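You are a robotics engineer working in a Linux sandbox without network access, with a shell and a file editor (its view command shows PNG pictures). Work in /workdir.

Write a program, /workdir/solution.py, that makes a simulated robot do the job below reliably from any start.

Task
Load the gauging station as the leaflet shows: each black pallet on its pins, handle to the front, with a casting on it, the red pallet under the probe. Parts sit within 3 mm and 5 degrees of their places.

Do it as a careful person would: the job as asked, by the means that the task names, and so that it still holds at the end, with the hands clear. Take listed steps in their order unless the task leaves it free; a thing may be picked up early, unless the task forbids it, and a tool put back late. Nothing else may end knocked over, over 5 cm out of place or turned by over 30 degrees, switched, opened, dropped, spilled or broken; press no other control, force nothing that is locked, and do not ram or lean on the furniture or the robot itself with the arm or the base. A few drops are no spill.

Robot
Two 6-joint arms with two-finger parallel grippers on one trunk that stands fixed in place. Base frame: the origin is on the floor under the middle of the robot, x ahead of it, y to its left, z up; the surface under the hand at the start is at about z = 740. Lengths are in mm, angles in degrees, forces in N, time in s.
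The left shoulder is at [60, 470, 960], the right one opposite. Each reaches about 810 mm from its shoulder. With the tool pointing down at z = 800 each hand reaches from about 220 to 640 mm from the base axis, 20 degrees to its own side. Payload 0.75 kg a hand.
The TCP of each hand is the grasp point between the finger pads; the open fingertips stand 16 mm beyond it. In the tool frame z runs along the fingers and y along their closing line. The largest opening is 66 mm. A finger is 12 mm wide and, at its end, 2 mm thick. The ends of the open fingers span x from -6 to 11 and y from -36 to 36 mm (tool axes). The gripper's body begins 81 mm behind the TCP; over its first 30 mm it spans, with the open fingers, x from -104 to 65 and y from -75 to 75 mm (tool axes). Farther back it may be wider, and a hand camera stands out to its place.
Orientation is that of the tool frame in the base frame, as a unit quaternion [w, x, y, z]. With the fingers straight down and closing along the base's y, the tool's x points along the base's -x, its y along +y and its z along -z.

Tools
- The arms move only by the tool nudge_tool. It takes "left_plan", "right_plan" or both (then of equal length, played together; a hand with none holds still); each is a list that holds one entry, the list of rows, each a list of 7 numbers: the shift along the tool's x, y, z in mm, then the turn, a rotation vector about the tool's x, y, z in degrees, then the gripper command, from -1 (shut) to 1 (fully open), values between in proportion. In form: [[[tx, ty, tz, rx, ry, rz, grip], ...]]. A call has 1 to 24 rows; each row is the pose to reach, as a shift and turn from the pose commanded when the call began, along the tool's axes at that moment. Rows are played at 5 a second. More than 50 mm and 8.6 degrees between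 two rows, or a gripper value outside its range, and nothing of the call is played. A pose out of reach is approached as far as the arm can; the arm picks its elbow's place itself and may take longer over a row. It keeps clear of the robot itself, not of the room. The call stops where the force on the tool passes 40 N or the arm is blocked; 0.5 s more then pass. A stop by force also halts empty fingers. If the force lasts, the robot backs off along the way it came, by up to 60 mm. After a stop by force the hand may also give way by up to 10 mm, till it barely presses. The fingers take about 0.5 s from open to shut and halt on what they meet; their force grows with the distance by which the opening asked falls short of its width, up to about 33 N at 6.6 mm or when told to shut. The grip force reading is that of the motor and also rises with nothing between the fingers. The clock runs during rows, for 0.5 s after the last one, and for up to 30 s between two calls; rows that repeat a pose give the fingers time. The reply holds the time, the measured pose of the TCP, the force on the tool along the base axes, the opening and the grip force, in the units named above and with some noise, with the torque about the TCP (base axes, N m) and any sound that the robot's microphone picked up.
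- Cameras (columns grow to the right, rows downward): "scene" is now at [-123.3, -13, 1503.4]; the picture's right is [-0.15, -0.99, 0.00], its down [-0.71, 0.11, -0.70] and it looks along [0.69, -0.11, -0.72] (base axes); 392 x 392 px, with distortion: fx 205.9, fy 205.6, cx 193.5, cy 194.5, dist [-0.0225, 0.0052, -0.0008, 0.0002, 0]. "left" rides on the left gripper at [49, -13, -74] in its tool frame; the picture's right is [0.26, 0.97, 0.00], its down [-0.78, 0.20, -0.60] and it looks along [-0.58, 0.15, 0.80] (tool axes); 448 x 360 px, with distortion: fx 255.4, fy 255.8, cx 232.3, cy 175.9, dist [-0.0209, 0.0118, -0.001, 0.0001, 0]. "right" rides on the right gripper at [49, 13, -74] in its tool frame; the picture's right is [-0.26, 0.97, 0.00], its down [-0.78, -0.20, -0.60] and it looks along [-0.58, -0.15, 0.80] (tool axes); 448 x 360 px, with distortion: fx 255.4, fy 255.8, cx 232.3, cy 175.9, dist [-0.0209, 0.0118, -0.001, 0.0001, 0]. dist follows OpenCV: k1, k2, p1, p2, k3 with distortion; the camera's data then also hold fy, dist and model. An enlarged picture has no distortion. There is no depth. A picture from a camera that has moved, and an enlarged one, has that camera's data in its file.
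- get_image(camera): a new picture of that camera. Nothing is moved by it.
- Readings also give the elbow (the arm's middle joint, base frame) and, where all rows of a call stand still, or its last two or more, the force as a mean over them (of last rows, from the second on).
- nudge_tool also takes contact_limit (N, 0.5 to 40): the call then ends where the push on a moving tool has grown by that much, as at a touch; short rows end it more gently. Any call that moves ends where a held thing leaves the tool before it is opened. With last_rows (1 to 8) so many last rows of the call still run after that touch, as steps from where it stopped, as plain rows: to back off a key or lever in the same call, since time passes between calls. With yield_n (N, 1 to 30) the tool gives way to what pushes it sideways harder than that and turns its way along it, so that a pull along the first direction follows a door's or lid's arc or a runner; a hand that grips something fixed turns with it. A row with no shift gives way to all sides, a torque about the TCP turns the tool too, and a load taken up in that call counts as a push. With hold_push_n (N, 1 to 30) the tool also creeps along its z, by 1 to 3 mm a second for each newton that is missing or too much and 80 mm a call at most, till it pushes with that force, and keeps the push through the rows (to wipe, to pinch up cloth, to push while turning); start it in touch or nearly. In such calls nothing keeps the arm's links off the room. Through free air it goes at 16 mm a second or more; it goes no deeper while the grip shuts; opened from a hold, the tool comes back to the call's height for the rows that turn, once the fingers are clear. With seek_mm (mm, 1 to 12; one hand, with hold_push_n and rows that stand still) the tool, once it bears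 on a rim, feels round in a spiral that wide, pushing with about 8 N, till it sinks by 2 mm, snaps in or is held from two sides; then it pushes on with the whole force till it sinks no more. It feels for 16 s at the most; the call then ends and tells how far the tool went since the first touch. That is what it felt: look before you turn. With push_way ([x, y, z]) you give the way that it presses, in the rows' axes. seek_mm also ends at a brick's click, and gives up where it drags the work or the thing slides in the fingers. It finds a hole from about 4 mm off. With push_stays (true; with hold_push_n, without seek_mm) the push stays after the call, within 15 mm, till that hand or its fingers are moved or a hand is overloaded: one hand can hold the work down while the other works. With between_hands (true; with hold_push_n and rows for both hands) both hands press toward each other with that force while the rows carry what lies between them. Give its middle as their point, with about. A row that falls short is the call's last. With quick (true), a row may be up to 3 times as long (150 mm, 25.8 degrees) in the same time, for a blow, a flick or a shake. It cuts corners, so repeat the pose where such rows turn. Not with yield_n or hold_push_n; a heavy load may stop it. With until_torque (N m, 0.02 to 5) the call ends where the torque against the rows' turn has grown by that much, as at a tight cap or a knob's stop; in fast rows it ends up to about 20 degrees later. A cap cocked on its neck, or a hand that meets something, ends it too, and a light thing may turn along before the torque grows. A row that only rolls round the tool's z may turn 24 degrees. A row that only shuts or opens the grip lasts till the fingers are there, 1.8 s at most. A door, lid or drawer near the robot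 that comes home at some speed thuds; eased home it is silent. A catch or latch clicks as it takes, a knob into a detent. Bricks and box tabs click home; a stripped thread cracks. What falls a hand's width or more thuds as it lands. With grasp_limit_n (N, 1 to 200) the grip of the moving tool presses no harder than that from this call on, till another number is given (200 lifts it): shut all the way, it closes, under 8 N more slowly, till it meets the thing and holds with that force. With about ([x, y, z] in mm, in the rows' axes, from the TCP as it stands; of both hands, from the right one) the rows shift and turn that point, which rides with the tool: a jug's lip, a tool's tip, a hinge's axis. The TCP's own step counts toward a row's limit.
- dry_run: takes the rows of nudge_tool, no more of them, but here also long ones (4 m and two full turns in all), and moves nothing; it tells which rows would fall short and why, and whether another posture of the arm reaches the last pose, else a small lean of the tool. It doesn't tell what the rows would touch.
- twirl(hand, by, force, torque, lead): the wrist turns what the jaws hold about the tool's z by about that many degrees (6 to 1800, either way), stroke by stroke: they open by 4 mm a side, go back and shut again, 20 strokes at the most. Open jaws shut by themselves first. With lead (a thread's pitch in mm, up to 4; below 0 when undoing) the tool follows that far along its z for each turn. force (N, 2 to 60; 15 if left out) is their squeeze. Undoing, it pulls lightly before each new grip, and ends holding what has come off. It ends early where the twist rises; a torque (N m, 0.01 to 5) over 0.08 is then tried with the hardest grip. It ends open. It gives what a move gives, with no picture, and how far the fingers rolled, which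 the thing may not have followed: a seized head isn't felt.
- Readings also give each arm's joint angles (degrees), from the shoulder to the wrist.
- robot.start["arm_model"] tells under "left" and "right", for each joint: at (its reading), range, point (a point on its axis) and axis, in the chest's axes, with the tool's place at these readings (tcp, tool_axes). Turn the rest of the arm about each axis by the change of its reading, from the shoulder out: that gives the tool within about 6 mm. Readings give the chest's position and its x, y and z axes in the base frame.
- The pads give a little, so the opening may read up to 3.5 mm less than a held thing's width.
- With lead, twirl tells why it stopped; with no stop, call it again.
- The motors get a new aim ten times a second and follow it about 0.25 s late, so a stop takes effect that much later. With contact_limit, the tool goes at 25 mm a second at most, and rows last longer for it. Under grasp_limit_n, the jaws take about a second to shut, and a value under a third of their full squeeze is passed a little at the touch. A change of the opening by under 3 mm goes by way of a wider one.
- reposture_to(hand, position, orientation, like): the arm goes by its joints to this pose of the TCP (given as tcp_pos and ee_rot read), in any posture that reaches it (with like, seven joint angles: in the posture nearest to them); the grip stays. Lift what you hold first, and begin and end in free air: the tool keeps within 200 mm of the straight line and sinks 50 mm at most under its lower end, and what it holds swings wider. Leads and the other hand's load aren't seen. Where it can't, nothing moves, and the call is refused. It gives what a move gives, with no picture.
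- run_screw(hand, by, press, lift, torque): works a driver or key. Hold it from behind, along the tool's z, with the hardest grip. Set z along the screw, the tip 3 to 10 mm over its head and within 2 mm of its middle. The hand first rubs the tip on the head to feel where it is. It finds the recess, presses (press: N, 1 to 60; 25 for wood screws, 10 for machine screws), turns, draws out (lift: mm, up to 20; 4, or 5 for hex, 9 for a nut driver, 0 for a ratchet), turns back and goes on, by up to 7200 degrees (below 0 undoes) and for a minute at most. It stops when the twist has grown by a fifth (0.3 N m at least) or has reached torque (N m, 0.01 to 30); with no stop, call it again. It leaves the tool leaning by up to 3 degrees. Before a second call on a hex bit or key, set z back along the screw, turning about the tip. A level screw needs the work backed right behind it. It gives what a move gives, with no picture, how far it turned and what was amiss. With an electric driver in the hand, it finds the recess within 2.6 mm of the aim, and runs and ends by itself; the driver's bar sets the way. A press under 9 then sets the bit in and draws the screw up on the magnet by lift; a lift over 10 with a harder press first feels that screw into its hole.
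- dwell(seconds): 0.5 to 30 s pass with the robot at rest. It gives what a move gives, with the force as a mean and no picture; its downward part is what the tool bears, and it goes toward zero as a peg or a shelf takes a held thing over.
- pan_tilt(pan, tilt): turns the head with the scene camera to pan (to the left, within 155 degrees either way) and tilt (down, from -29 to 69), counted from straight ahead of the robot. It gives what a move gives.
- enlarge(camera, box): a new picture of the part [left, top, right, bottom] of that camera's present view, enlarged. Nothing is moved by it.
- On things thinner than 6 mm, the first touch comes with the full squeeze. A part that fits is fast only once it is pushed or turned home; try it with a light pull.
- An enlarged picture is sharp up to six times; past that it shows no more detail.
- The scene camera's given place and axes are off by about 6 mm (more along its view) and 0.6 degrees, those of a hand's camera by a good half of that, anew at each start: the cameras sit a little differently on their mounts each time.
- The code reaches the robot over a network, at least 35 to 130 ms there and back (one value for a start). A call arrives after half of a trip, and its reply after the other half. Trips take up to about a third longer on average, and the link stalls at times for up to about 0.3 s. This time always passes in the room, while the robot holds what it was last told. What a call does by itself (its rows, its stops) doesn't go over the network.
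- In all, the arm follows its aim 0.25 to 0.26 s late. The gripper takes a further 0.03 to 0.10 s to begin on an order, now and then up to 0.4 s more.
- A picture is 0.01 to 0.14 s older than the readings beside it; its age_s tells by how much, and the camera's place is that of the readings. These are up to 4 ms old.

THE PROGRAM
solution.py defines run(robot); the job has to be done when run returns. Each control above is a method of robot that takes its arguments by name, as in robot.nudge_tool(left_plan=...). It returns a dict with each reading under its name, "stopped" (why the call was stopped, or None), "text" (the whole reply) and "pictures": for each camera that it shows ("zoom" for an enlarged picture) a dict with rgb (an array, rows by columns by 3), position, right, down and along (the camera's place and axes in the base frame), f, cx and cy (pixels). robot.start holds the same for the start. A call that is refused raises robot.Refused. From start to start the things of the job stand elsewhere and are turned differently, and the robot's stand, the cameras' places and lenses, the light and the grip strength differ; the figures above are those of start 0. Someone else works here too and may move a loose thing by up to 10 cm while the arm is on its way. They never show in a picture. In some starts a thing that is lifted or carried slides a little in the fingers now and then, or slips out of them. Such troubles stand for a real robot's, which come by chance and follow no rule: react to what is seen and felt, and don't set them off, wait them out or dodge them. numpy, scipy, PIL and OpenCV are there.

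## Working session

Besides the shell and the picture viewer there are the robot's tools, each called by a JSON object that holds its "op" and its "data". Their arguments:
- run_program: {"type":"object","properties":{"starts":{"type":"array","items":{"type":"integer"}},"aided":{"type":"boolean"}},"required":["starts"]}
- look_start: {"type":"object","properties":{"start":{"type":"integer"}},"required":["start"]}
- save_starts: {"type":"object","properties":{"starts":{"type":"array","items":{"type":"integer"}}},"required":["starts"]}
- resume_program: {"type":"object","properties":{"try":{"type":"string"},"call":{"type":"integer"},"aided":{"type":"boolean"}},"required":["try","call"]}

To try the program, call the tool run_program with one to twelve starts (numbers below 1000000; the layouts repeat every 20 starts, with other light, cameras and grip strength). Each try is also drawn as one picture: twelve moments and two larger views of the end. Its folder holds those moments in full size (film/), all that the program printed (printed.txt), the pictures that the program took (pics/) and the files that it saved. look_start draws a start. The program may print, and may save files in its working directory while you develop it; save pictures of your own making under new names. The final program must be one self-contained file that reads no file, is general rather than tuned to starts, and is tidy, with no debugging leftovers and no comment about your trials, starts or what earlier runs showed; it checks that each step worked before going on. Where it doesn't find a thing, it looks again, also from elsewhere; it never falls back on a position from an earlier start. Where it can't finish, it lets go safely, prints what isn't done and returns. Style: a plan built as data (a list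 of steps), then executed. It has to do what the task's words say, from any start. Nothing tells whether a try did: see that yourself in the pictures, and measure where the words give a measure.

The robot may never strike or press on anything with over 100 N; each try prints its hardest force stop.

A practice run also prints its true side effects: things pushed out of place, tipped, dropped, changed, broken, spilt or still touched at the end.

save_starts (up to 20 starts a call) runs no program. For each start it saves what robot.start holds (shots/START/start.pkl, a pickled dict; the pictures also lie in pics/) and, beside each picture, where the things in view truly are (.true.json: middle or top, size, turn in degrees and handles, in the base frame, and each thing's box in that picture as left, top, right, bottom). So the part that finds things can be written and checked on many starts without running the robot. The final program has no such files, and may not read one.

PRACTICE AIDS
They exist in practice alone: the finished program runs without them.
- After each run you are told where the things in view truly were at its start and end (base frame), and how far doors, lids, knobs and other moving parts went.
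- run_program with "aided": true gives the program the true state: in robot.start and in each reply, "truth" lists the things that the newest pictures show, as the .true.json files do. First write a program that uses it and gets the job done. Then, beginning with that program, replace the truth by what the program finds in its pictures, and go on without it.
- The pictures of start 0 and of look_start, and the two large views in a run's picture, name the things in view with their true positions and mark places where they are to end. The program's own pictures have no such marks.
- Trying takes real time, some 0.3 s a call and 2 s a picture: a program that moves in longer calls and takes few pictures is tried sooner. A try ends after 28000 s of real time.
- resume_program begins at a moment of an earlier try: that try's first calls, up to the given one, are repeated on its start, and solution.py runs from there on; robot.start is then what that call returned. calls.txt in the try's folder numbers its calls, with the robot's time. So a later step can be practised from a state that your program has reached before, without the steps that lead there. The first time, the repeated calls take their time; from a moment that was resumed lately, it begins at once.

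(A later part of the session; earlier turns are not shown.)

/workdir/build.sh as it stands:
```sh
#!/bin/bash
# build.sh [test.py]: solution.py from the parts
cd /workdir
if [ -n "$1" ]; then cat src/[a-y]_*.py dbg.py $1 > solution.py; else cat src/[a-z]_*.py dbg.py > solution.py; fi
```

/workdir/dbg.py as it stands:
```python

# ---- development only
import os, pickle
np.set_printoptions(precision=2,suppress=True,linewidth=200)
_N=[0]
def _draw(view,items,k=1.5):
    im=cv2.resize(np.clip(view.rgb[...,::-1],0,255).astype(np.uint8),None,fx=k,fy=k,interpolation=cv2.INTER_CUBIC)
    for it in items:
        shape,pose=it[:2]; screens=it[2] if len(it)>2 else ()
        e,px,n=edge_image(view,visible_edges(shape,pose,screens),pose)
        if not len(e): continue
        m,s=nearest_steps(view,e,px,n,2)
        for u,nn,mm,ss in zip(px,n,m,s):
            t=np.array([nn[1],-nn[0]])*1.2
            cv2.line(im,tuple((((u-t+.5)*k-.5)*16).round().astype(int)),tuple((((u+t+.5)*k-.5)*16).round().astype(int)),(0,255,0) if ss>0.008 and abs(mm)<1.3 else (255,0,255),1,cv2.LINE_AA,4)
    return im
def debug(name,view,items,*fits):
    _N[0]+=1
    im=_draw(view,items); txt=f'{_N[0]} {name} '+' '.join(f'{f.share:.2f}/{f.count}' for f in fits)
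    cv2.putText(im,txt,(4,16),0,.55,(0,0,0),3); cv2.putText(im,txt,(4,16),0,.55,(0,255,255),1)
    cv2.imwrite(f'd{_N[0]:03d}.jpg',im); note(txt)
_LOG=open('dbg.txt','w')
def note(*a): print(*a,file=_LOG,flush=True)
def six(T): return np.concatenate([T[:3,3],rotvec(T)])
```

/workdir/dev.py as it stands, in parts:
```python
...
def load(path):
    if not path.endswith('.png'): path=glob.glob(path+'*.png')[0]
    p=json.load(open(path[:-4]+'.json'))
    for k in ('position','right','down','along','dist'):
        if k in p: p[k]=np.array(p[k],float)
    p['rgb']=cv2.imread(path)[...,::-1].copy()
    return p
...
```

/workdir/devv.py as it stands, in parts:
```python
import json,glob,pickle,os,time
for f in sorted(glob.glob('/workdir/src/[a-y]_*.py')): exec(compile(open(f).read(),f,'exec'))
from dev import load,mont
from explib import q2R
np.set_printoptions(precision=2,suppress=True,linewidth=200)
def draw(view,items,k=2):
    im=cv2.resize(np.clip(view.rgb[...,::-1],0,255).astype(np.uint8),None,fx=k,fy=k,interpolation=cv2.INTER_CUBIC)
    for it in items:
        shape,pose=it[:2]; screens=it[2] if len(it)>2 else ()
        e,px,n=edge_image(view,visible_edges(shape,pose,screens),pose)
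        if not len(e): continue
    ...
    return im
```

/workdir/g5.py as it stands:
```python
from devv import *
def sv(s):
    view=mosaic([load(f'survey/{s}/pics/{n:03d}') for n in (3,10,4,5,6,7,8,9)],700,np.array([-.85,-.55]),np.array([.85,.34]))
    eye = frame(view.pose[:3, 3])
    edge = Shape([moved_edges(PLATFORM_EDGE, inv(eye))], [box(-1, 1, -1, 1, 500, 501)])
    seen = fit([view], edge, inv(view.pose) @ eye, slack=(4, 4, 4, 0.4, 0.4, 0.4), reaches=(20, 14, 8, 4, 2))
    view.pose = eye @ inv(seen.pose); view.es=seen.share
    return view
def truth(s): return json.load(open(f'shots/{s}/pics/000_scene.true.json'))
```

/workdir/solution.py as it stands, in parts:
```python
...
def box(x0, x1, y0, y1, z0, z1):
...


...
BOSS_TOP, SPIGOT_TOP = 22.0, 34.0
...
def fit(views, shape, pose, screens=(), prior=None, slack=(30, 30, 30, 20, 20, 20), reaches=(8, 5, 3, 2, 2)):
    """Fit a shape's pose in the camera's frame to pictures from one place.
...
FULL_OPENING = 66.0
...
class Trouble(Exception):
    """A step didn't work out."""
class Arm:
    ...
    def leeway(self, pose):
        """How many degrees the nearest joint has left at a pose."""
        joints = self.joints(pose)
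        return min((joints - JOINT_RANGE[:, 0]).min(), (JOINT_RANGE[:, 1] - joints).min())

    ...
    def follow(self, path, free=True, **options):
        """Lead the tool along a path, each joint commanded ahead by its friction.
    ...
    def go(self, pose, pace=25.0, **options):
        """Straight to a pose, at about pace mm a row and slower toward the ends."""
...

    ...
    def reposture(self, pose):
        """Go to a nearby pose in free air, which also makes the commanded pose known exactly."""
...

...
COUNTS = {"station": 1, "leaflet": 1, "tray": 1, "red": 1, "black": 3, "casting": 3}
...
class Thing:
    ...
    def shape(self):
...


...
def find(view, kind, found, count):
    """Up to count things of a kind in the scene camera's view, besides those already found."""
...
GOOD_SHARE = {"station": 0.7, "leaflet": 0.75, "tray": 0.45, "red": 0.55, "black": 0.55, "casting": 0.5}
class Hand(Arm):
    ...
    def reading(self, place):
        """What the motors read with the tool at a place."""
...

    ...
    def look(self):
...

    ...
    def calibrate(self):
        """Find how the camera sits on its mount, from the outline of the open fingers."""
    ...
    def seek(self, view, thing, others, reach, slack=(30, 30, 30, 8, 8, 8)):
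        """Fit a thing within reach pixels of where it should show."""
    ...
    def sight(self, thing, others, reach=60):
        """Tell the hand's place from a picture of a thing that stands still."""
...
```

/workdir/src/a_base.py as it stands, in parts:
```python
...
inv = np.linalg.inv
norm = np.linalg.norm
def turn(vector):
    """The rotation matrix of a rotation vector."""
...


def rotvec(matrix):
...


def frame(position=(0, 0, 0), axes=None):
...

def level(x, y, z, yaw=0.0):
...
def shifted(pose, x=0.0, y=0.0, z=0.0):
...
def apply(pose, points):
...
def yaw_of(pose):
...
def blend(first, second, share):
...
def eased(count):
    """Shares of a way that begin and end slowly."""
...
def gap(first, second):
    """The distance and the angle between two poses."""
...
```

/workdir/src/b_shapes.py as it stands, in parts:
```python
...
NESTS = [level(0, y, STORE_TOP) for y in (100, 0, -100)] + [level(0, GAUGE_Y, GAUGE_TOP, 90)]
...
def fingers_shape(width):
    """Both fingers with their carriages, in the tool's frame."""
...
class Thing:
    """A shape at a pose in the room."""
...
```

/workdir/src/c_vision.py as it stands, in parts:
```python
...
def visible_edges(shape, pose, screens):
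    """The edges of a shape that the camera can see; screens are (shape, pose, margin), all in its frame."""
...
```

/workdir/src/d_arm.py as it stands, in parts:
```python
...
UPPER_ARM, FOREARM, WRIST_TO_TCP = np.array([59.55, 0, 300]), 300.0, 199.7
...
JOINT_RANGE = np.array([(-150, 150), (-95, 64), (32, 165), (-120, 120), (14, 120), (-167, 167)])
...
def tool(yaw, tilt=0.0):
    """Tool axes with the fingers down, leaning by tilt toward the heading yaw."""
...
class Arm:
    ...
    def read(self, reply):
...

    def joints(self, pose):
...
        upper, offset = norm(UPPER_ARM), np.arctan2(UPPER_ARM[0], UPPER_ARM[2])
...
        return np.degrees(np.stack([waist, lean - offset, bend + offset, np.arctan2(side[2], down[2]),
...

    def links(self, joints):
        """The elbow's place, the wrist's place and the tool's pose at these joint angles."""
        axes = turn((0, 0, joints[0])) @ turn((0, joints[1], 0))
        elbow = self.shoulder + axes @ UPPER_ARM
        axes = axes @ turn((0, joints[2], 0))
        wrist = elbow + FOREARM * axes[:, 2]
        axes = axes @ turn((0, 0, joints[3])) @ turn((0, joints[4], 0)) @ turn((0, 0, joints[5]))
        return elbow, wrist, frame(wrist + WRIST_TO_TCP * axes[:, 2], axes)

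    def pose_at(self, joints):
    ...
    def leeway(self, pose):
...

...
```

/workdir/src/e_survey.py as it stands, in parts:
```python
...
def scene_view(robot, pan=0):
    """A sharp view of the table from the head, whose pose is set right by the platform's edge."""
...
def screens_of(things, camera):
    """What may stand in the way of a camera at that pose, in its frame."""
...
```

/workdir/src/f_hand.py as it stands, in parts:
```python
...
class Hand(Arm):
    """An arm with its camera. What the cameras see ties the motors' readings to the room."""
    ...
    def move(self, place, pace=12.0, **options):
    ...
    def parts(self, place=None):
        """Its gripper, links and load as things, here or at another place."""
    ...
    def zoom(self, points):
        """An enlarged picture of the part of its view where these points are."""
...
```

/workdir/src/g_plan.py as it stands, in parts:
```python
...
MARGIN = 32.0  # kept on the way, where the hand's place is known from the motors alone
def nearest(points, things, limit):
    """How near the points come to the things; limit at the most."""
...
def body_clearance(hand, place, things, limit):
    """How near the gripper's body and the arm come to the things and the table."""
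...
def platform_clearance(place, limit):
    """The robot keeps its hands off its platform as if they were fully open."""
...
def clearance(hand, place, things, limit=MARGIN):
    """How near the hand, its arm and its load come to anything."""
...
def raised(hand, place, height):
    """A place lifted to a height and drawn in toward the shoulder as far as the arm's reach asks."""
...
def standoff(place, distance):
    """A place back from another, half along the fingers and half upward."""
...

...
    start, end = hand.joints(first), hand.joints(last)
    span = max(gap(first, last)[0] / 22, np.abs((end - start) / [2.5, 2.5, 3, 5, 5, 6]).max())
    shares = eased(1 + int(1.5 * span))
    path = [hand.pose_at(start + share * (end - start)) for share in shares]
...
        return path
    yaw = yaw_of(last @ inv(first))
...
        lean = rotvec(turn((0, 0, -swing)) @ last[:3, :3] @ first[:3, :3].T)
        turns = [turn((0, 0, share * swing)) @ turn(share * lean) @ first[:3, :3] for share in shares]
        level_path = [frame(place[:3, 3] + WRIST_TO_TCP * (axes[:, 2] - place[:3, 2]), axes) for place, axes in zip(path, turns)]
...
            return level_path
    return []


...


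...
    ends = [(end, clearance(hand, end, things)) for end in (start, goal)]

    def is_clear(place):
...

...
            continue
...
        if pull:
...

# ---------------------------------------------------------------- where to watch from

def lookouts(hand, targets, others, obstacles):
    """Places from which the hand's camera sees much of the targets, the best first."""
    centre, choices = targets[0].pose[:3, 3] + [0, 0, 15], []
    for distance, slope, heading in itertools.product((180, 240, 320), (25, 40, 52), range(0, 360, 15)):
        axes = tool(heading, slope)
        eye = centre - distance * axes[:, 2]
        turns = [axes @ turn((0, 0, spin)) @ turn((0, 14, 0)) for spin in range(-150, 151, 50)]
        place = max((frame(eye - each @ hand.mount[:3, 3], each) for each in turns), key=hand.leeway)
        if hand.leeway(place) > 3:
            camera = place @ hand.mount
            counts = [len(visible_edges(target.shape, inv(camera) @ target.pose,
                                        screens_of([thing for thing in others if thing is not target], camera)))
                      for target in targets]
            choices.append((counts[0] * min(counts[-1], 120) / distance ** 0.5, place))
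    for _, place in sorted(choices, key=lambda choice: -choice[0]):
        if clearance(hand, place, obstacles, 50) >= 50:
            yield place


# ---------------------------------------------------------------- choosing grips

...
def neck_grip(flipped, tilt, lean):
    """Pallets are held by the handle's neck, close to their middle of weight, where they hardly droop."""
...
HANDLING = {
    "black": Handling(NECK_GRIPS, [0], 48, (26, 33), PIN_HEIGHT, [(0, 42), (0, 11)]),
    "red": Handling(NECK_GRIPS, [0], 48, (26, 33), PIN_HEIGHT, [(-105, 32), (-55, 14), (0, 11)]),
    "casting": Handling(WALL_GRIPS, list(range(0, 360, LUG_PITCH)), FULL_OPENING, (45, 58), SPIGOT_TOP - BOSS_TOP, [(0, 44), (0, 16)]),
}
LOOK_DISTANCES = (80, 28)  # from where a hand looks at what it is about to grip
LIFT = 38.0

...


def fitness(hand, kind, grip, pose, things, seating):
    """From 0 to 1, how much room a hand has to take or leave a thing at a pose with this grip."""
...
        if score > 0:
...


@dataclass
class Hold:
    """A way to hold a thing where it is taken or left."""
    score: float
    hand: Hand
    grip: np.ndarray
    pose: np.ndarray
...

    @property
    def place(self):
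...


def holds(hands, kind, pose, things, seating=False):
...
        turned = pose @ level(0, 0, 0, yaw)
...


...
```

```bash
cd /workdir
python3 - <<'E'
s=open('src/d_arm.py').read()
a=s.index('    def joints(self, pose):'); b=s.index('    def links(self')
s=s[:a]+'''    def joints(self, pose):
        """The joint angles that give a pose, or each of many; the elbow is stretched where it is too far."""
        x, y, z = np.moveaxis(pose[..., :3, 3] - WRIST_TO_TCP * pose[..., :3, 2] - self.shoulder, -1, 0)
        upper, offset = norm(UPPER_ARM), np.arctan2(UPPER_ARM[0], UPPER_ARM[2])
        bend = np.arccos(np.clip((x * x + y * y + z * z - upper ** 2 - FOREARM ** 2) / (2 * upper * FOREARM), -1, 1))
        lean = np.arctan2(np.hypot(x, y), z) - np.arctan2(FOREARM * np.sin(bend), upper + FOREARM * np.cos(bend))
        waist, pitch = np.arctan2(y, x), lean + bend
        cw, sw, cp, sp = (each[..., None] for each in np.array([np.cos(waist), np.sin(waist), np.cos(pitch), np.sin(pitch)])[:, None])
        ahead = cw[0] * pose[..., 0, :3] + sw[0] * pose[..., 1, :3]
        side = cw[0] * pose[..., 1, :3] - sw[0] * pose[..., 0, :3]
        down, along = cp[0] * ahead - sp[0] * pose[..., 2, :3], sp[0] * ahead + cp[0] * pose[..., 2, :3]
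        return np.degrees(np.stack([waist, lean - offset, bend + offset, np.arctan2(side[..., 2], down[..., 2]),
                                    np.arccos(np.clip(along[..., 2], -1, 1)), np.arctan2(along[..., 1], -along[..., 0])], axis=-1))

'''+s[b:]
s=s.replace('''        cw, sw, cp, sp = (each[..., None] for each in np.array([np.cos(waist), np.sin(waist), np.cos(pitch), np.sin(pitch)])[:, None])
        ahead = cw[0] * pose[..., 0, :3] + sw[0] * pose[..., 1, :3]
        side = cw[0] * pose[..., 1, :3] - sw[0] * pose[..., 0, :3]
        down, along = cp[0] * ahead - sp[0] * pose[..., 2, :3], sp[0] * ahead + cp[0] * pose[..., 2, :3]
''','''        xs, ys, zs = (np.moveaxis(pose[..., row, :3], -1, 0) for row in range(3))
        ahead, side = np.cos(waist) * xs + np.sin(waist) * ys, np.cos(waist) * ys - np.sin(waist) * xs
        down, along = np.cos(pitch) * ahead - np.sin(pitch) * zs, np.sin(pitch) * ahead + np.cos(pitch) * zs
''').replace('''np.arctan2(side[..., 2], down[..., 2]),
                                    np.arccos(np.clip(along[..., 2], -1, 1)), np.arctan2(along[..., 1], -along[..., 0])], axis=-1))''','''np.arctan2(side[2], down[2]),
                                    np.arccos(np.clip(along[2], -1, 1)), np.arctan2(along[1], -along[0])], axis=-1))''')
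s=s.replace('''        """How many degrees the nearest joint has left at a pose."""
        joints = self.joints(pose)
        return min((joints - JOINT_RANGE[:, 0]).min(), (JOINT_RANGE[:, 1] - joints).min())''','''        """How many degrees the nearest joint has left at a pose, or at each of many."""
        joints = self.joints(np.asarray(pose))
        return np.minimum(joints - JOINT_RANGE[:, 0], JOINT_RANGE[:, 1] - joints).min(axis=-1)''')
open('src/d_arm.py','w').write(s)

s=open('src/g_plan.py').read()
a=s.index('def sweep('); b=s.index('# ---------------------------------------------------------------- where to watch')
s=s[:a]+'''def sweep(hand, first, last, keep_level):
    """A smooth way between two places, by the joints or with the load kept level; empty if there is none."""
    start, end = hand.joints(first), hand.joints(last)
    span = max(gap(first, last)[0] / 22, np.abs((end - start) / [2.5, 2.5, 3, 5, 5, 6]).max())
    shares = eased(1 + int(1.5 * span))
    path = [hand.pose_at(start + share * (end - start)) for share in shares]
    if not keep_level:
        return path
    yaw = yaw_of(last @ inv(first))
    for swing in (yaw, yaw - 360 * np.sign(yaw)):
        lean = rotvec(turn((0, 0, -swing)) @ last[:3, :3] @ first[:3, :3].T)
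        turns = [turn((0, 0, share * swing)) @ turn(share * lean) @ first[:3, :3] for share in shares]
        level_path = [frame(place[:3, 3] + WRIST_TO_TCP * (axes[:, 2] - place[:3, 2]), axes) for place, axes in zip(path, turns)]
        leeway = hand.leeway([first] + level_path)
        if np.abs(np.diff(hand.joints(np.array([first] + level_path)), axis=0)).max() < 12 \\
                and leeway.min() > min(0, leeway[0], leeway[-1]) - 1:
            return level_path
    return []


# How high a way leads, and where along it and how far it is drawn toward the robot; the low and short ones first.
DETOURS = sorted(itertools.product((0, 830, 860, 900, 950, 1000, 1060, 1130), [(0, 0)] + list(itertools.product((0.3, 0.6, 1), (70, 140)))),
                 key=lambda detour: max(detour[0], 800) + 0.4 * detour[1][1])


def route(hand, start, goal, things, keep_level=False):
    """The lowest way from start to goal that keeps the margin, as far as its ends do; empty if there is none."""
    ends = [(end, clearance(hand, end, things)) for end in (start, goal)]

    def is_clear(place):
        wanted = min([MARGIN] + [room + 0.15 * gap(place, end)[0] for end, room in ends])
        return clearance(hand, place, things) > wanted - 4

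    for height, (share, pull) in DETOURS:
        if 0 < height <= min(start[2, 3], goal[2, 3]):
            continue
        stops = [raised(hand, start, height), raised(hand, goal, height)]
        if pull:
            middle = sweep(hand, *stops, keep_level) or [blend(*stops, share)]
            stops.insert(1, shifted(middle[int(share * (len(middle) - 1))], x=-pull))
        if not all(stop is start or stop is goal or hand.leeway(stop) > -3 and is_clear(stop) for stop in stops):
            continue
        legs = [sweep(hand, first, last, keep_level) for first, last in zip([start] + stops, stops + [goal]) if first is not last]
        path = [place for leg in legs for place in leg]
        if all(legs) and all(map(is_clear, path[4::8] + path[::8] + path[2::4])):
            return path
    return []


'''+s[b:]
a=s.index('def fitness(')
s=s[:a]+'''def hover(kind, pose, grip, seating):
    """The hand's place over a thing's pose, after lifting it or before it goes in."""
    x, z = HANDLING[kind].approach[0] if seating else (0, LIFT)
    return pose @ shifted(grip, x=x, z=z)


def fitness(hand, kind, grip, pose, things, seating):
    """From 0 to 1, how much room a hand has to take or leave a thing at a pose with this grip."""
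    places = [pose @ grip, standoff(pose @ grip, LOOK_DISTANCES[0]), hover(kind, pose, grip, seating)]
    score = min(1.0, hand.leeway(places).min() / 18)
    for place in places:
        if score > 0:
            fingers = apply(place, fingers_shape(HANDLING[kind].opening).skin)
            score = min(score, (platform_clearance(place, 23) - 3) / 20, (nearest(fingers, things, 11) - 2) / 9,
                        (body_clearance(hand, place, things, 30) - 8) / 22)
    return score


@dataclass
class Hold:
    """A way to hold a thing where it is taken or left."""
    score: float
    hand: Hand
    grip: np.ndarray
    pose: np.ndarray
    seating: bool = False

    @property
    def place(self):
        return self.pose @ self.grip


def holds(hands, kind, pose, things, seating=False):
    """All holds that have room, for any of the thing's like poses."""
    handling, found = HANDLING[kind], []
    for hand, (grip, liking), yaw in itertools.product(hands, handling.grips, handling.turns):
        turned = pose @ level(0, 0, 0, yaw)
        found.append(Hold(liking * fitness(hand, kind, grip, turned, things, seating), hand, grip, turned, seating))
    return [hold for hold in found if hold.score > 0]


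def direct_moves(takes, leaves):
    """(score, take, leave) for each pair of holds with one grip."""
    return [(min(take.score, leave.score) * (1 + 0.1 * max(take.score, leave.score) - gap(take.pose, leave.pose)[1] / 900), take, leave)
            for take in takes for leave in leaves if take.hand is leave.hand and take.grip is leave.grip]


def relay_moves(thing, takes, leaves, station, things, count=6):
    """Moves to a free spot on the table from where another grip leads on."""
    centres = [apply(station.pose, (x, y, 0)) for x in range(-220, 81, 30) for y in range(-520, 351, 30)]
    centres = [centre for centre in centres if centre[0] > 270 and nearest(centre[None] + [0, 0, 10], things, 65) >= 65]
    if not (takes and leaves and centres):
        return []
    spots = np.array([[level(*centre, yaw) for yaw in range(0, 360, 20)] for centre in centres])
    firsts, seconds = (np.array([np.minimum(hold.score, hold.hand.leeway(spots @ hold.grip) / 22) for hold in each])
                       for each in (takes, leaves))
    onward = np.max([np.roll(seconds.max(axis=0), yaw // 20, axis=1) for yaw in HANDLING[thing.kind].turns], axis=0)
    hopes = np.minimum(firsts.max(axis=0), onward) - norm(spots[..., :3, 3] - thing.pose[:3, 3], axis=-1) / 2000
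    moves = []
    for index in np.argsort(-hopes, axis=None)[:1500]:
        where = np.unravel_index(index, hopes.shape)
        spot, take = spots[where], takes[firsts[:, where[0], where[1]].argmax()]
        if hopes[where] < 0.05 or sum(move[0] > hopes[where] - 0.15 for move in moves) >= count:
            break
        if nearest(apply(spot, thing.shape.skin), things, 25) < 25:
            continue
        score = min(take.score, fitness(take.hand, thing.kind, take.grip, spot, things, False))
        if score > 0:
            rooms = []
            for yaw in HANDLING[thing.kind].turns:
                second = seconds[:, where[0], (where[1] + yaw // 20) % hopes.shape[1]]
                leave = leaves[second.argmax()]
                rooms.append(min(second.max(), fitness(leave.hand, thing.kind, leave.grip, spot @ level(0, 0, 0, yaw), things, False)))
            score = min(score, max(rooms), hopes[where]) * (1 - gap(take.pose, spot)[1] / 900)
            moves.append((score, take, Hold(score, take.hand, take.grip, spot)))
    return [move for move in moves if move[0] > 0]
'''
open('src/g_plan.py','w').write(s)
E
cat > g7.py <<'E'
from g5 import *
import sys
class Rb: start=pickle.load(open('shots/0/start.pkl','rb'))
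H=[Hand(Rb,'left'),Hand(Rb,'right')]
def nm(h): 
    z=h.grip[:3,2]; return f"{h.hand.name[0]}{'f' if h.grip[0,0]>0 else 'u'}{np.degrees(np.arctan2(z[0],-z[2])):.0f}{'L' if abs(z[1])>.01 else ''}"
for s in map(int,sys.argv[1:]):
    t0=time.time(); th=[Thing(k,p) for k,p in pickle.load(open(f'survey/{s}/found.pkl','rb'))]; st=th[0]; done=[]; o=[]
    for h in H: h.pose=h.rest
    for kind,n in [('black',2),('black',1),('black',0),('casting',2),('casting',1),('casting',0),('red',3)]:
        t=min([x for x in th if x.kind==kind and x not in done],key=lambda x:x.pose[1,3]); goal=st.pose@NESTS[n]@level(0,0,22*(kind=='casting'))
        ot=[x for x in th if x is not t]; w=f'{kind[0]}{n}'
        for k in range(3):
            takes=holds(H,kind,t.pose,ot); leaves=holds(H,kind,goal,ot,True); M=direct_moves(takes,leaves)
            if max([m[0] for m in M],default=0)<.45: M+=[(sc*.6,a,b) for sc,a,b in relay_moves(t,takes,leaves,st,ot)]
            p=None
            for j,(sc,a,b) in enumerate(sorted(M,key=lambda m:-m[0])[:10]):
                h=a.hand; other=H[h is H[0]]; obs=ot+other.parts(); h.load=t; h.hold=inv(a.grip); h.width=50 if kind=='casting' else 30
                hov=hover(kind,b.pose,b.grip,b.seating); p=route(h,hover(kind,a.pose,a.grip,False),hov,obs,True)
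                if p: break
                h.load=None
            if not p: w+=f' NONE({len(takes)},{len(leaves)},{len(M)})'; break
            relay=not b.seating; w+=f" {'#'*j}{nm(a)}:{sc:.2f}"+(f'>{b.pose[:2,3].round().astype(int)}' if relay else '')
            mz=max((q@h.hold)[2,3] for q in p)-740
            if mz>150: w+=f' (z{mz:.0f})'
            if not relay and not (kind=='casting' and a.grip[0,2]<.26):
                fin=b.place; tg=Thing(kind,b.pose); parts=h.parts(fin)[:4]; anchor=st if kind!='casting' else min([x for x in done if x.kind=='black'],key=lambda x:gap(x.pose,goal)[0])
                ok=False
                for j,pl in enumerate(lookouts(other,[tg,anchor],ot+parts+[tg],ot+parts+h.parts(hov)+h.parts(standoff(fin,80)))):
                    if route(other,other.rest,pl,ot+h.parts(hov)): ok=True; break
                    if j>8: break
                if ok:
                    cam=pl@other.mount; d=cam[:3,3]-goal[:3,3]; w+=f" e{norm(d):.0f}/{np.degrees(np.arcsin(d[2]/norm(d))):.0f}/{len(visible_edges(tg.shape,inv(cam)@tg.pose,screens_of(ot+parts,cam)))}"
                else: w+=' NOEYE'
            h.load=None; h.width=66
            if not route(h,h.rest,standoff(a.place,80),obs+[t]): w+=' NOROUTE1'
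            t.pose=b.pose
            if not route(h,standoff(b.place,80),h.rest,obs+[t]): w+=' NOROUTE3'
            if not relay: break
        t.pose=goal; done.append(t); o.append(w)
    print(s,f'{time.time()-t0:.0f}s',' | '.join(o),flush=True)
E
(OMP_NUM_THREADS=1 python3 g7.py 0 1 2 3 4 > a.txt 2>&1 &  OMP_NUM_THREADS=1 python3 g7.py 10 11 12 13 14 > b.txt 2>&1; wait); cat a.txt b.txt
```

```text
0 18s b2 ru15:0.96 (z232) e329/40/150 | b1 lu5:0.29>[339 135] ru30:0.70 e329/40/144 | b0 lu-10L:0.32>[549 256] lf30:0.66 e329/40/141 | c2 ru-10:0.93 | c1 ru-30:0.77 | c0 lu40:0.61 e252/52/98 | r3 rf-5:0.48>[ 520 -464] rf35:0.97 e329/40/109
1 18s b2 ru10L:0.54 (z239) e250/41/157 | b1 lu-10L:0.27>[300  72] (z174) rf10L:0.57 (z175) e329/40/154 | b0 lu15:0.97 e329/40/150 | c2 ru0:0.90 | c1 ru-10:0.69 | c0 lu-10:0.34 | r3 rf35:0.58 e329/40/146
2 19s b2 ru15:0.97 (z229) e329/40/150 | b1 lu5:0.41>[322  94] ru20:1.01 e329/40/146 | b0 lf30:0.89 e334/66/151 | c2 ru0:1.09 | c1 ru30:0.90 e332/52/63 | c0 lu20:0.62 e332/52/101 | r3 rf-20:0.43>[ 532 -476] rf35:0.97 e329/40/109
3 20s b2 ru30:0.62 (z162) e334/66/145 | b1 lu-10L:0.52 e329/40/153 | b0 lu15:1.00 e329/40/150 | c2 ru20:0.57 e332/52/101 | c1 lu10:0.96 | c0 lu10:1.03 | r3 ru0:0.51>[ 418 -302] rf35:0.87 (z231) e332/52/127
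4 22s b2 ru15:1.01 (z234) e329/40/150 | b1 lf40:0.34 (z150) e334/66/157 | b0 lu15:0.99 e329/40/150 | c2 ru0:0.89 | c1 ru-10:0.80 | c0 ru10:0.36>[ 330 -430] ru30:0.82 (z227) e252/52/97 | r3 ru45:0.71 (z228) e332/52/123
10 16s b2 ru50:0.42 (z240) e332/52/142 | b1 lf45:0.73 e329/40/136 | b0 lf5:0.45 e332/52/88 | c2 ru40:0.21 e252/52/98 | c1 lu-40:0.55 | c0 lu-40:0.73 | r3 rf-10:0.21>[ 565 -330] rf30:0.40 e332/52/111
11 17s b2 rf35:0.67 (z246) e252/52/154 | b1 lu0L:0.62 e329/40/150 | b0 lf0:0.83 e329/40/152 | c2 lu10:0.54 | c1 lu0:1.10 | c0 lu0:1.08 | r3 ru15:0.49>[ 448 -332] rf35:0.85 e332/52/127
12 22s b2 ru10L:0.54 (z256) e329/40/152 | b1 lu10L:0.66 e329/40/152 | b0 lf15:1.02 e329/40/136 | c2 ru10:0.72 | c1 ru-10:0.36>[ 306 -363] ru30:0.80 (z222) e252/52/97 | c0 lu50:0.12 (z237) e254/66/103 | r3 rf35:0.76 e332/52/127
13 18s b2 ru25:0.93 (z247) e329/40/146 | b1 lu0L:0.64 e329/40/150 | b0 lu15:0.98 e329/40/138 | c2 ru10:1.04 | c1 lu10:0.69 | c0 lu0:1.08 | r3 ru5:0.52>[ 479 -425] rf35:0.85 e332/52/127
14 17s b2 ru15:1.00 (z246) e329/40/150 | b1 lu40:0.16 e334/66/148 | b0 lu30:0.92 e329/40/144 | c2 ru-30:0.89 | c1 ru-40:0.56 | c0 lu30:0.59 e252/52/97 | r3 ru45:0.73 (z233) e329/40/109
```

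```bash
cd /workdir; python3 - <<'E'
s=open('src/g_plan.py').read()
a=s.index('# How high a way leads'); b=s.index('def route(')
s=s[:a]+'''# A way's height, and its middle stop: how far along, how much of the turn is done, and how far toward the robot.
DETOURS = sorted(itertools.product((0, 830, 860, 900, 950, 1000, 1060, 1130),
                                   [(0, 0, 0), *itertools.product((0.2, 0.6, 0.9, 1.15), (0, 0.5, 1), (70, 130, 190))]),
                 key=lambda detour: max(detour[0], 800) + 0.3 * detour[1][2])


'''+s[b:]
s=s.replace("for height, (share, pull) in DETOURS:","for height, (share, turned, pull) in DETOURS:")
s=s.replace('''        stops = [raised(hand, start, height), raised(hand, goal, height)]
        if pull:
            middle = sweep(hand, *stops, keep_level) or [blend(*stops, share)]
            stops.insert(1, shifted(middle[int(share * (len(middle) - 1))], x=-pull))
''','''        if height not in lifts:
            lifts[height] = [raised(hand, start, height), raised(hand, goal, height)]
        stops = lifts[height]
        if pull:
            position = blend(*stops, share)[:3, 3] - [pull, 0, 0]
            position[2] = max(stop[2, 3] for stop in stops)
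            stops = [stops[0], frame(position, blend(*stops, turned)[:3, :3]), stops[1]]
''').replace("    ends = [(end, clearance(hand, end, things)) for end in (start, goal)]\n","    ends, lifts = [(end, clearance(hand, end, things)) for end in (start, goal)], {}\n")
open('src/g_plan.py','w').write(s)
E
cat > a_tmp.py <<'E'
from g5 import *
class Rb: start=pickle.load(open('shots/0/start.pkl','rb'))
L,R=Hand(Rb,'left'),Hand(Rb,'right')
th=[Thing(k,p) for k,p in pickle.load(open(f'survey/0/found.pkl','rb'))]; st=th[0]
goal=st.pose@NESTS[2]; grip=neck_grip(False,15,0)[0]; R.width=30; parts=R.parts(goal@grip); tg=Thing('black',goal)
obs=th+parts+R.parts(shifted(goal@grip,z=42))
centre=goal[:3,3]+[0,0,15]; hand=L
for distance, slope, heading in itertools.product((180, 240), (25, 40, 52,62), range(0, 360, 15)):
        axes = tool(heading, slope); eye = centre - distance * axes[:, 2]
        turns = [axes @ turn((0, 0, spin)) @ turn((0, 14, 0)) for spin in range(-150, 151, 50)]
        place = max((frame(eye - each @ hand.mount[:3, 3], each) for each in turns), key=hand.leeway)
        if hand.leeway(place)>3: print(distance,slope,heading,round(hand.leeway(place)),[(t.kind,round(clearance(L,place,[t],50))) for t in obs if clearance(L,place,[t],50)<50])
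E
python3 a_tmp.py
```

```text
180 40 285 4 [('gripper', -13), ('fingers', -5), ('link', 50), ('gripper', -3), ('fingers', 3)]
180 40 300 8 [('gripper', -8), ('fingers', -6), ('link', 29), ('gripper', -6), ('fingers', 3)]
180 40 315 5 [('station', 48), ('gripper', 10), ('fingers', 11), ('link', 44), ('gripper', -9), ('fingers', 16)]
180 40 330 6 [('station', 48), ('gripper', -1), ('fingers', 9), ('link', 27), ('gripper', -5), ('fingers', 12)]
180 52 285 5 [('station', 38), ('gripper', -4), ('fingers', 5), ('gripper', 12), ('fingers', 21)]
180 52 300 8 [('station', 46), ('gripper', -12), ('fingers', -2), ('link', 20), ('gripper', -12), ('fingers', -9), ('link', 41)]
180 52 315 7 [('station', 39), ('gripper', -8), ('fingers', 8), ('gripper', 1), ('fingers', 19)]
180 52 330 6 [('station', 39), ('casting', 42), ('gripper', 9), ('fingers', 19), ('gripper', 18), ('fingers', 22)]
180 62 270 5 [('station', 27), ('gripper', -1), ('fingers', 8), ('gripper', 15), ('fingers', 23)]
180 62 285 6 [('gripper', 11), ('fingers', 24), ('link', 26), ('gripper', 5), ('fingers', 19), ('link', 43)]
180 62 300 8 [('gripper', 3), ('fingers', 9), ('link', 9), ('gripper', -4), ('fingers', 10), ('link', 30)]
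180 62 315 6 [('station', 33), ('gripper', -13), ('fingers', 4), ('gripper', 3), ('fingers', 13)]
180 62 330 6 [('station', 33), ('gripper', -13), ('fingers', -11), ('link', 37), ('gripper', -8), ('fingers', 0)]
180 62 345 5 [('station', 33), ('casting', 41), ('casting', 41), ('gripper', -4), ('fingers', -2), ('gripper', 15), ('fingers', 8)]
240 40 270 9 [('gripper', 11), ('fingers', 43), ('gripper', 18), ('fingers', 38)]
240 40 285 11 [('gripper', 11), ('fingers', 39), ('link', 24), ('gripper', -10), ('fingers', 6), ('link', 34)]
240 40 300 14 [('gripper', 15), ('fingers', 40), ('gripper', 29), ('fingers', 47)]
240 40 315 17 [('gripper', 3), ('fingers', 27), ('link', 20), ('gripper', 2), ('fingers', 8), ('link', 44)]
240 40 330 18 [('gripper', -4), ('fingers', 24), ('link', 29), ('gripper', -10), ('fingers', 15), ('link', 45)]
240 40 345 10 [('gripper', -1), ('fingers', 27), ('link', 13), ('gripper', -13), ('fingers', -2), ('link', 32)]
240 52 270 12 [('gripper', 34), ('gripper', 41)]
240 52 285 13 [('station', 42), ('gripper', 44)]
240 52 300 17 [('gripper', 25), ('gripper', 31)]
240 52 315 18 [('gripper', -5), ('fingers', 27), ('link', 38), ('gripper', 0), ('fingers', 23)]
240 52 330 18 [('gripper', -5), ('fingers', 23), ('link', 23), ('gripper', -9), ('fingers', 6), ('link', 36)]
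240 52 345 11 [('gripper', -2), ('fingers', 25), ('link', 5), ('gripper', -1), ('fingers', 0), ('link', 21)]
240 62 270 15 [('gripper', 31), ('gripper', 37)]
240 62 285 10 [('gripper', 29), ('gripper', 36)]
240 62 300 17 [('gripper', 24), ('gripper', 30)]
240 62 315 17 [('gripper', 3), ('fingers', 24), ('link', 31), ('gripper', 5), ('fingers', 29), ('link', 46)]
240 62 330 16 [('gripper', 14), ('fingers', 15), ('link', 27), ('gripper', 8), ('fingers', 26), ('link', 20)]
240 62 345 16 [('gripper', 6), ('fingers', 14), ('link', 33), ('gripper', 4), ('fingers', 22)]
```

```bash
cd /workdir; python3 - <<'E'
s=open('src/g_plan.py').read()
a=s.index('def lookouts('); b=s.index('# ---------------------------------------------------------------- choosing grips')
s=s[:a]+'''def lookouts(hand, targets, others, obstacles):
    """Places from which the hand's camera sees much of the targets, the best first."""
    centre, choices = targets[0].pose[:3, 3] + [0, 0, 15], []
    for distance, slope, heading in itertools.product((220, 270, 330), (25, 40, 52), range(0, 360, 15)):
        axes = tool(heading, slope)
        eye = centre - distance * axes[:, 2]
        turns = [axes @ turn((0, 0, spin)) @ turn((0, 14, 0)) for spin in range(-150, 151, 30)]
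        places = [frame(eye - each @ hand.mount[:3, 3], each) for each in turns]
        places = [place for leeway, place in sorted(zip(hand.leeway(places), places), key=lambda pair: -pair[0]) if leeway > 3]
        if places:
            camera = places[0] @ hand.mount
            counts = [len(visible_edges(target.shape, inv(camera) @ target.pose,
                                        screens_of([thing for thing in others if thing is not target], camera)))
                      for target in targets]
            choices.append((counts[0] * min(counts[-1], 120) / distance ** 0.5, places))
    for _, places in sorted(choices, key=lambda choice: -choice[0]):
        yield from itertools.islice((place for place in places if clearance(hand, place, obstacles, 50) >= 50), 1)


'''+s[b:]
open('src/g_plan.py','w').write(s)
E
cat > src/h_cell.py <<'E'

# ---------------------------------------------------------------- the work

@dataclass(frozen=True)
class Step:
    kind: str
    nest: int
    text: str


class Cell:
    """The two hands, what is known of the things, and the moves that load the station."""

    def __init__(self, robot):
        self.robot = robot
        self.hands = [Hand(robot, "left"), Hand(robot, "right")]
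        self.things = []
        self.seated = {}  # for each step that is done, its thing

    @property
    def station(self):
        return self.things[0]

    def other(self, hand):
        return self.hands[hand is self.hands[0]]

    def besides(self, *things):
        return [thing for thing in self.things if thing not in things]

    def obstacles(self, hand):
        return self.besides(hand.load, self.other(hand).load) + self.other(hand).parts()

    def seat_of(self, step):
        return self.station.pose @ NESTS[step.nest] @ level(0, 0, BOSS_TOP if step.kind == "casting" else 0)

    # ---- getting about

    def prepare(self):
        for hand in self.hands:
            hand.go(hand.rest, 40)
            hand.reposture(hand.rest)
            hand.calibrate()

    def travel(self, hand, goal, path=None):
        things = self.obstacles(hand)
        path = path or hand.load and route(hand, hand.place, goal, things, True) or route(hand, hand.place, goal, things)
        if not path:
            raise Trouble(f"the {hand.name} hand has no free way")
        if not hand.follow([hand.reading(place) for place in path]):
            raise Trouble(f"the {hand.name} hand didn't get to its place")

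    def park(self, hand):
        if gap(hand.pose, hand.rest)[0] > 30:
            self.travel(hand, hand.rest)
        hand.place = hand.pose
        hand.grip(FULL_OPENING)
        hand.reposture(hand.rest)

    def survey(self):
        """Look at the whole table: check what is known, and search for the rest."""
        view = scene_view(self.robot)
        kept = []
        for thing in self.things:
            screens = screens_of(self.besides(thing), view.pose)
            seen = fit([view], thing.shape, inv(view.pose) @ thing.pose, screens, slack=(2, 2, 1, 0.5, 0.5, 2), reaches=(3, 2))
            distance, angle = gap(view.pose @ seen.pose, thing.pose)
            note('check', thing.kind, round(seen.share, 2), seen.count, round(distance, 1), round(angle, 1))
            if thing is self.station or seen.share > GOOD_SHARE[thing.kind] - 0.1 and distance < 4 and angle < 4:
                kept.append(thing)
        self.things = kept
        self.seated = {step: thing for step, thing in self.seated.items() if thing in kept}
        for kind, count in COUNTS.items():
            missing = count - sum(thing.kind == kind for thing in self.things)
            if missing:
                self.things += find(view, kind, self.things, missing)
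            if not self.things:
                raise Trouble("the station isn't to be seen")
        debug('survey', view, [(t.shape, inv(view.pose) @ t.pose) for t in self.things], k=1)

    # ---- one thing from one place to another

    def choose(self, thing, goal):
        """The best holds to take a thing and to leave it: at its goal, or else on the way there."""
        things = self.besides(thing)
        takes, leaves = holds(self.hands, thing.kind, thing.pose, things), holds(self.hands, thing.kind, goal, things, True)
        moves = direct_moves(takes, leaves)
        if max((move[0] for move in moves), default=0) < 0.45:
            moves += [(0.6 * score, take, leave) for score, take, leave in relay_moves(thing, takes, leaves, self.station, things)]
        for score, take, leave in sorted(moves, key=lambda move: -move[0])[:10]:
            hand = take.hand
            hand.load, hand.hold = thing, inv(take.grip)
            path = route(hand, hover(thing.kind, take.pose, take.grip, False),
                         hover(thing.kind, leave.pose, leave.grip, leave.seating), self.obstacles(hand), True)
            hand.load = None
            if path:
                note('move', thing.kind, hand.name, round(score, 2), 'grip z', take.grip[:3, 2], 'x', take.grip[0, 0].round(1), 'seat' if leave.seating else leave.pose[:2, 3])
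                return take, leave
        raise Trouble(f"there is no way to move the {thing.kind}")

    def take(self, thing, hold):
        hand, handling = hold.hand, HANDLING[thing.kind]
        thing.pose = hold.pose
        self.travel(hand, standoff(hold.place, LOOK_DISTANCES[0]))
        hand.sight([hand.look()], thing, self.besides(thing), 45)
        if norm(hand.shift) > 35 or norm(rotvec(hand.twist)) > 11:
            raise Trouble(f"the {thing.kind} has been moved")
        for distance in LOOK_DISTANCES[1:]:
            hand.move(standoff(hold.place, distance))
            hand.sight([hand.look()], thing, self.besides(thing), 10)
        hand.grip(handling.opening)
        hand.move(standoff(hold.place, 8), 8)
        hand.move(hold.place, 4, free=False)
        note('   at grip', six(inv(hold.pose) @ hand.place @ inv(hold.grip)))
        hand.grip(0)
        hand.grip(0)
        hand.load, hand.hold = thing, inv(hold.grip)
        note('   width', hand.width)
        self.check_grip(hand)
        hand.move(shifted(hand.place, z=LIFT), 8)
        self.check_grip(hand)

    def check_grip(self, hand):
        low, high = HANDLING[hand.load.kind].width
        if not low < hand.width < high:
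            raise Trouble(f"the {hand.load.kind} isn't in the fingers")

    def release(self, hand):
        thing = hand.load
        thing.pose, hand.load = hand.place @ hand.hold, None
        hand.grip(HANDLING[thing.kind].opening)
        hand.grip(HANDLING[thing.kind].opening)
        hand.move(standoff(hand.place, LOOK_DISTANCES[0]), 8)

    def set_down(self, hold):
        hand = hold.hand
        self.travel(hand, shifted(hold.place, z=LIFT))
        hand.move(shifted(hold.place, z=8), 8)
        hand.move(shifted(hold.place, z=-3), 3, free=False)
        self.release(hand)

    def post_watcher(self, hold, support):
        """The hand whose camera is to see the load go in, brought to where it can."""
        hand, watcher = hold.hand, self.other(hold.hand)
        if hand.load.kind == "casting" and hold.grip[0, 2] < 0.26:
            return hand
        parts = hand.parts(hold.place)
        obstacles = self.obstacles(watcher) + parts + hand.parts(standoff(hold.place, LOOK_DISTANCES[0]))
        places = lookouts(watcher, [parts[-1], support], self.besides(hand.load) + parts, obstacles)
        for place in itertools.islice(places, 8):
            path = route(watcher, watcher.place, place, self.obstacles(watcher))
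            if path:
                self.travel(watcher, place, path)
                return watcher
        raise Trouble("there is no place to watch from")

    def watch(self, watcher, hand, support, seat, first=False):
        """Where the load is, from its seat; this also tells the hand's place."""
        thing = hand.load
        *parts, carried = hand.parts()
        others = self.besides(thing, support) + ([] if watcher is hand else parts)
        if first or watcher is hand:
            views = [watcher.look()]
            watcher.sight(views, support, others + [carried], 45 if first else 10)
            carried.pose = hand.place @ hand.hold
        if watcher is not hand:
            if first:
                hand.place = watcher.camera @ watcher.seek(views, carried, others + [support], 30) @ inv(hand.hold)
                *parts, carried = hand.parts()
                others = self.besides(thing, support) + parts
                views = [watcher.zoom(apply(seat, box(-60, 60, -50, 50, -22, 0))), views[0]]
                watcher.sight(views, support, others + [carried], 5)
            views = [watcher.zoom(carried.points)]
        seen = watcher.seek(views, carried, others + [support], 10)
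        if watcher is hand:
            hand.hold = hand.mount @ seen
        else:
            hand.place = watcher.camera @ seen @ inv(hand.hold)
        off = inv(seat) @ hand.place @ hand.hold
        note('   LOAD', six(off), 'shift', hand.shift, 'twist', rotvec(hand.twist))
        return off

    def seat(self, step, hold):
        hand, handling, seat = hold.hand, HANDLING[step.kind], hold.pose
        thing = hand.load
        support = self.seated[Step("black", step.nest, "")] if step.kind == "casting" else self.station
        self.travel(hand, hover(step.kind, seat, hold.grip, True))
        watcher = self.post_watcher(hold, support)

        def bring(x, y, z, pace=6, **options):
            hand.move(seat @ frame((x, y, z)) @ inv(hand.hold), pace, **options)
            self.check_grip(hand)
            return self.watch(watcher, hand, support, seat)

        off = self.watch(watcher, hand, support, seat, first=True)
        for x, z in handling.approach:
            off = bring(x, 0, z)
        for _ in range(10):
            if off[2, 3] < handling.entry - 4:
                break
            if norm(off[:2, 3]) < 1.3 and norm(rotvec(off)) < 2 and off[2, 3] > handling.entry + 1:
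                off = bring(0, 0, -1, 3, free=False)
            else:
                off = bring(0, 0, handling.approach[-1][1], 4)
        else:
            raise Trouble(f"the {step.kind} doesn't go in")
        self.release(hand)
        thing.pose = seat
        others = self.besides(thing, support) + ([] if watcher is hand else hand.parts())
        if watcher is hand:
            views = [hand.look()]
            hand.sight(views, support, others + [thing], 15)
        else:
            views = [watcher.zoom(thing.points)]
        off = inv(seat) @ watcher.camera @ watcher.seek(views, thing, others + [support], 10)
        note('   FINAL', six(off))
        self.seated[step] = thing
        if watcher is not hand:
            self.park(watcher)

    def carry_out(self, step):
        """Bring the rightmost loose thing of its kind toward its seat."""
        loose = [thing for thing in self.things if thing.kind == step.kind and thing not in self.seated.values()]
        if not loose:
            raise Trouble(f"no loose {step.kind} is to be seen")
        thing = min(loose, key=lambda each: each.pose[1, 3])
        take, leave = self.choose(thing, self.seat_of(step))
        self.take(thing, take)
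        if leave.seating:
            self.seat(step, leave)
        else:
            self.set_down(leave)
        self.park(take.hand)
E
cat > src/z_run.py <<'E'


PLAN = [Step(kind, nest, "") for kind in ("black", "casting") for nest in (2, 1, 0)] + [Step("red", 3, "")]


def run(robot):
    cell = Cell(robot)
    cell.prepare()
    try:
      for step in PLAN:
        for _ in range(4):
            cell.survey()
            if step in cell.seated:
                break
            note('=====', step, time.time() - T0)
            cell.carry_out(step)
            if step in cell.seated:
                break
      cell.survey(); print(len(cell.seated))
    except Trouble as e:
        print(step, e)
    pickle.dump(LOG, open('log.pkl', 'wb')); print(time.time() - T0, time.process_time())
E
python3 - <<'E'
s=open('dbg.py').read()
s=s.replace("import os, pickle","import os, pickle, time\nT0=time.time(); LOG=[]").replace("def debug(name,view,items,*fits):","def debug(name,view,items,*fits,k=1.5):").replace("im=_draw(view,items);","im=_draw(view,items,k);")
open('dbg.py','w').write(s)
E
./build.sh; python3 -c "import ast;ast.parse(open('solution.py').read())"
```

```text
(no output)
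```

{"op": "run_program", "data": {"starts": [13]}}

```text
start 13: the program ran to its end; ended at 57 s after 24 calls; force stops 0; side effects: none; picture: runs/022_start13/film.png
truly, at the start (base frame, mm): small pallet middle [264.0, 312.0, 757.0], turned -161.0 degrees; small casting middle [272.0, 76.0, 754.0], turned -69.0 degrees; small pallet middle [409.0, 340.0, 757.0], turned 13.0 degrees; small casting middle [275.0, -19.0, 754.0], turned -52.0 degrees; small pallet middle [279.0, -334.0, 757.0], turned 10.0 degrees; small casting middle [286.0, -113.0, 754.0], turned -35.0 degrees; small master pallet middle [448.0, -413.0, 759.0], turned -106.0 degrees; casting tray middle [275.0, -19.0, 747.0], turned -86.0 degrees
truly, at the end (base frame, mm): small pallet middle [264.0, 312.0, 757.0], turned -161.0 degrees; small casting middle [272.0, 76.0, 754.0], turned -69.0 degrees; small pallet middle [409.0, 340.0, 757.0], turned 13.0 degrees; small casting middle [275.0, -19.0, 754.0], turned -52.0 degrees; small pallet middle [281.0, -342.0, 757.0], turned 4.0 degrees; small casting middle [286.0, -113.0, 754.0], turned -35.0 degrees; small master pallet middle [448.0, -413.0, 759.0], turned -106.0 degrees; casting tray middle [275.0, -19.0, 747.0], turned -86.0 degrees
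The right arm was stopped: stopped in row 12 (right hand): the held thing left the tool; the commanded pose is now the measured one
Step(kind='black', nest=2, text='') the right hand didn't get to its place
63.89858031272888 21.857967688
```

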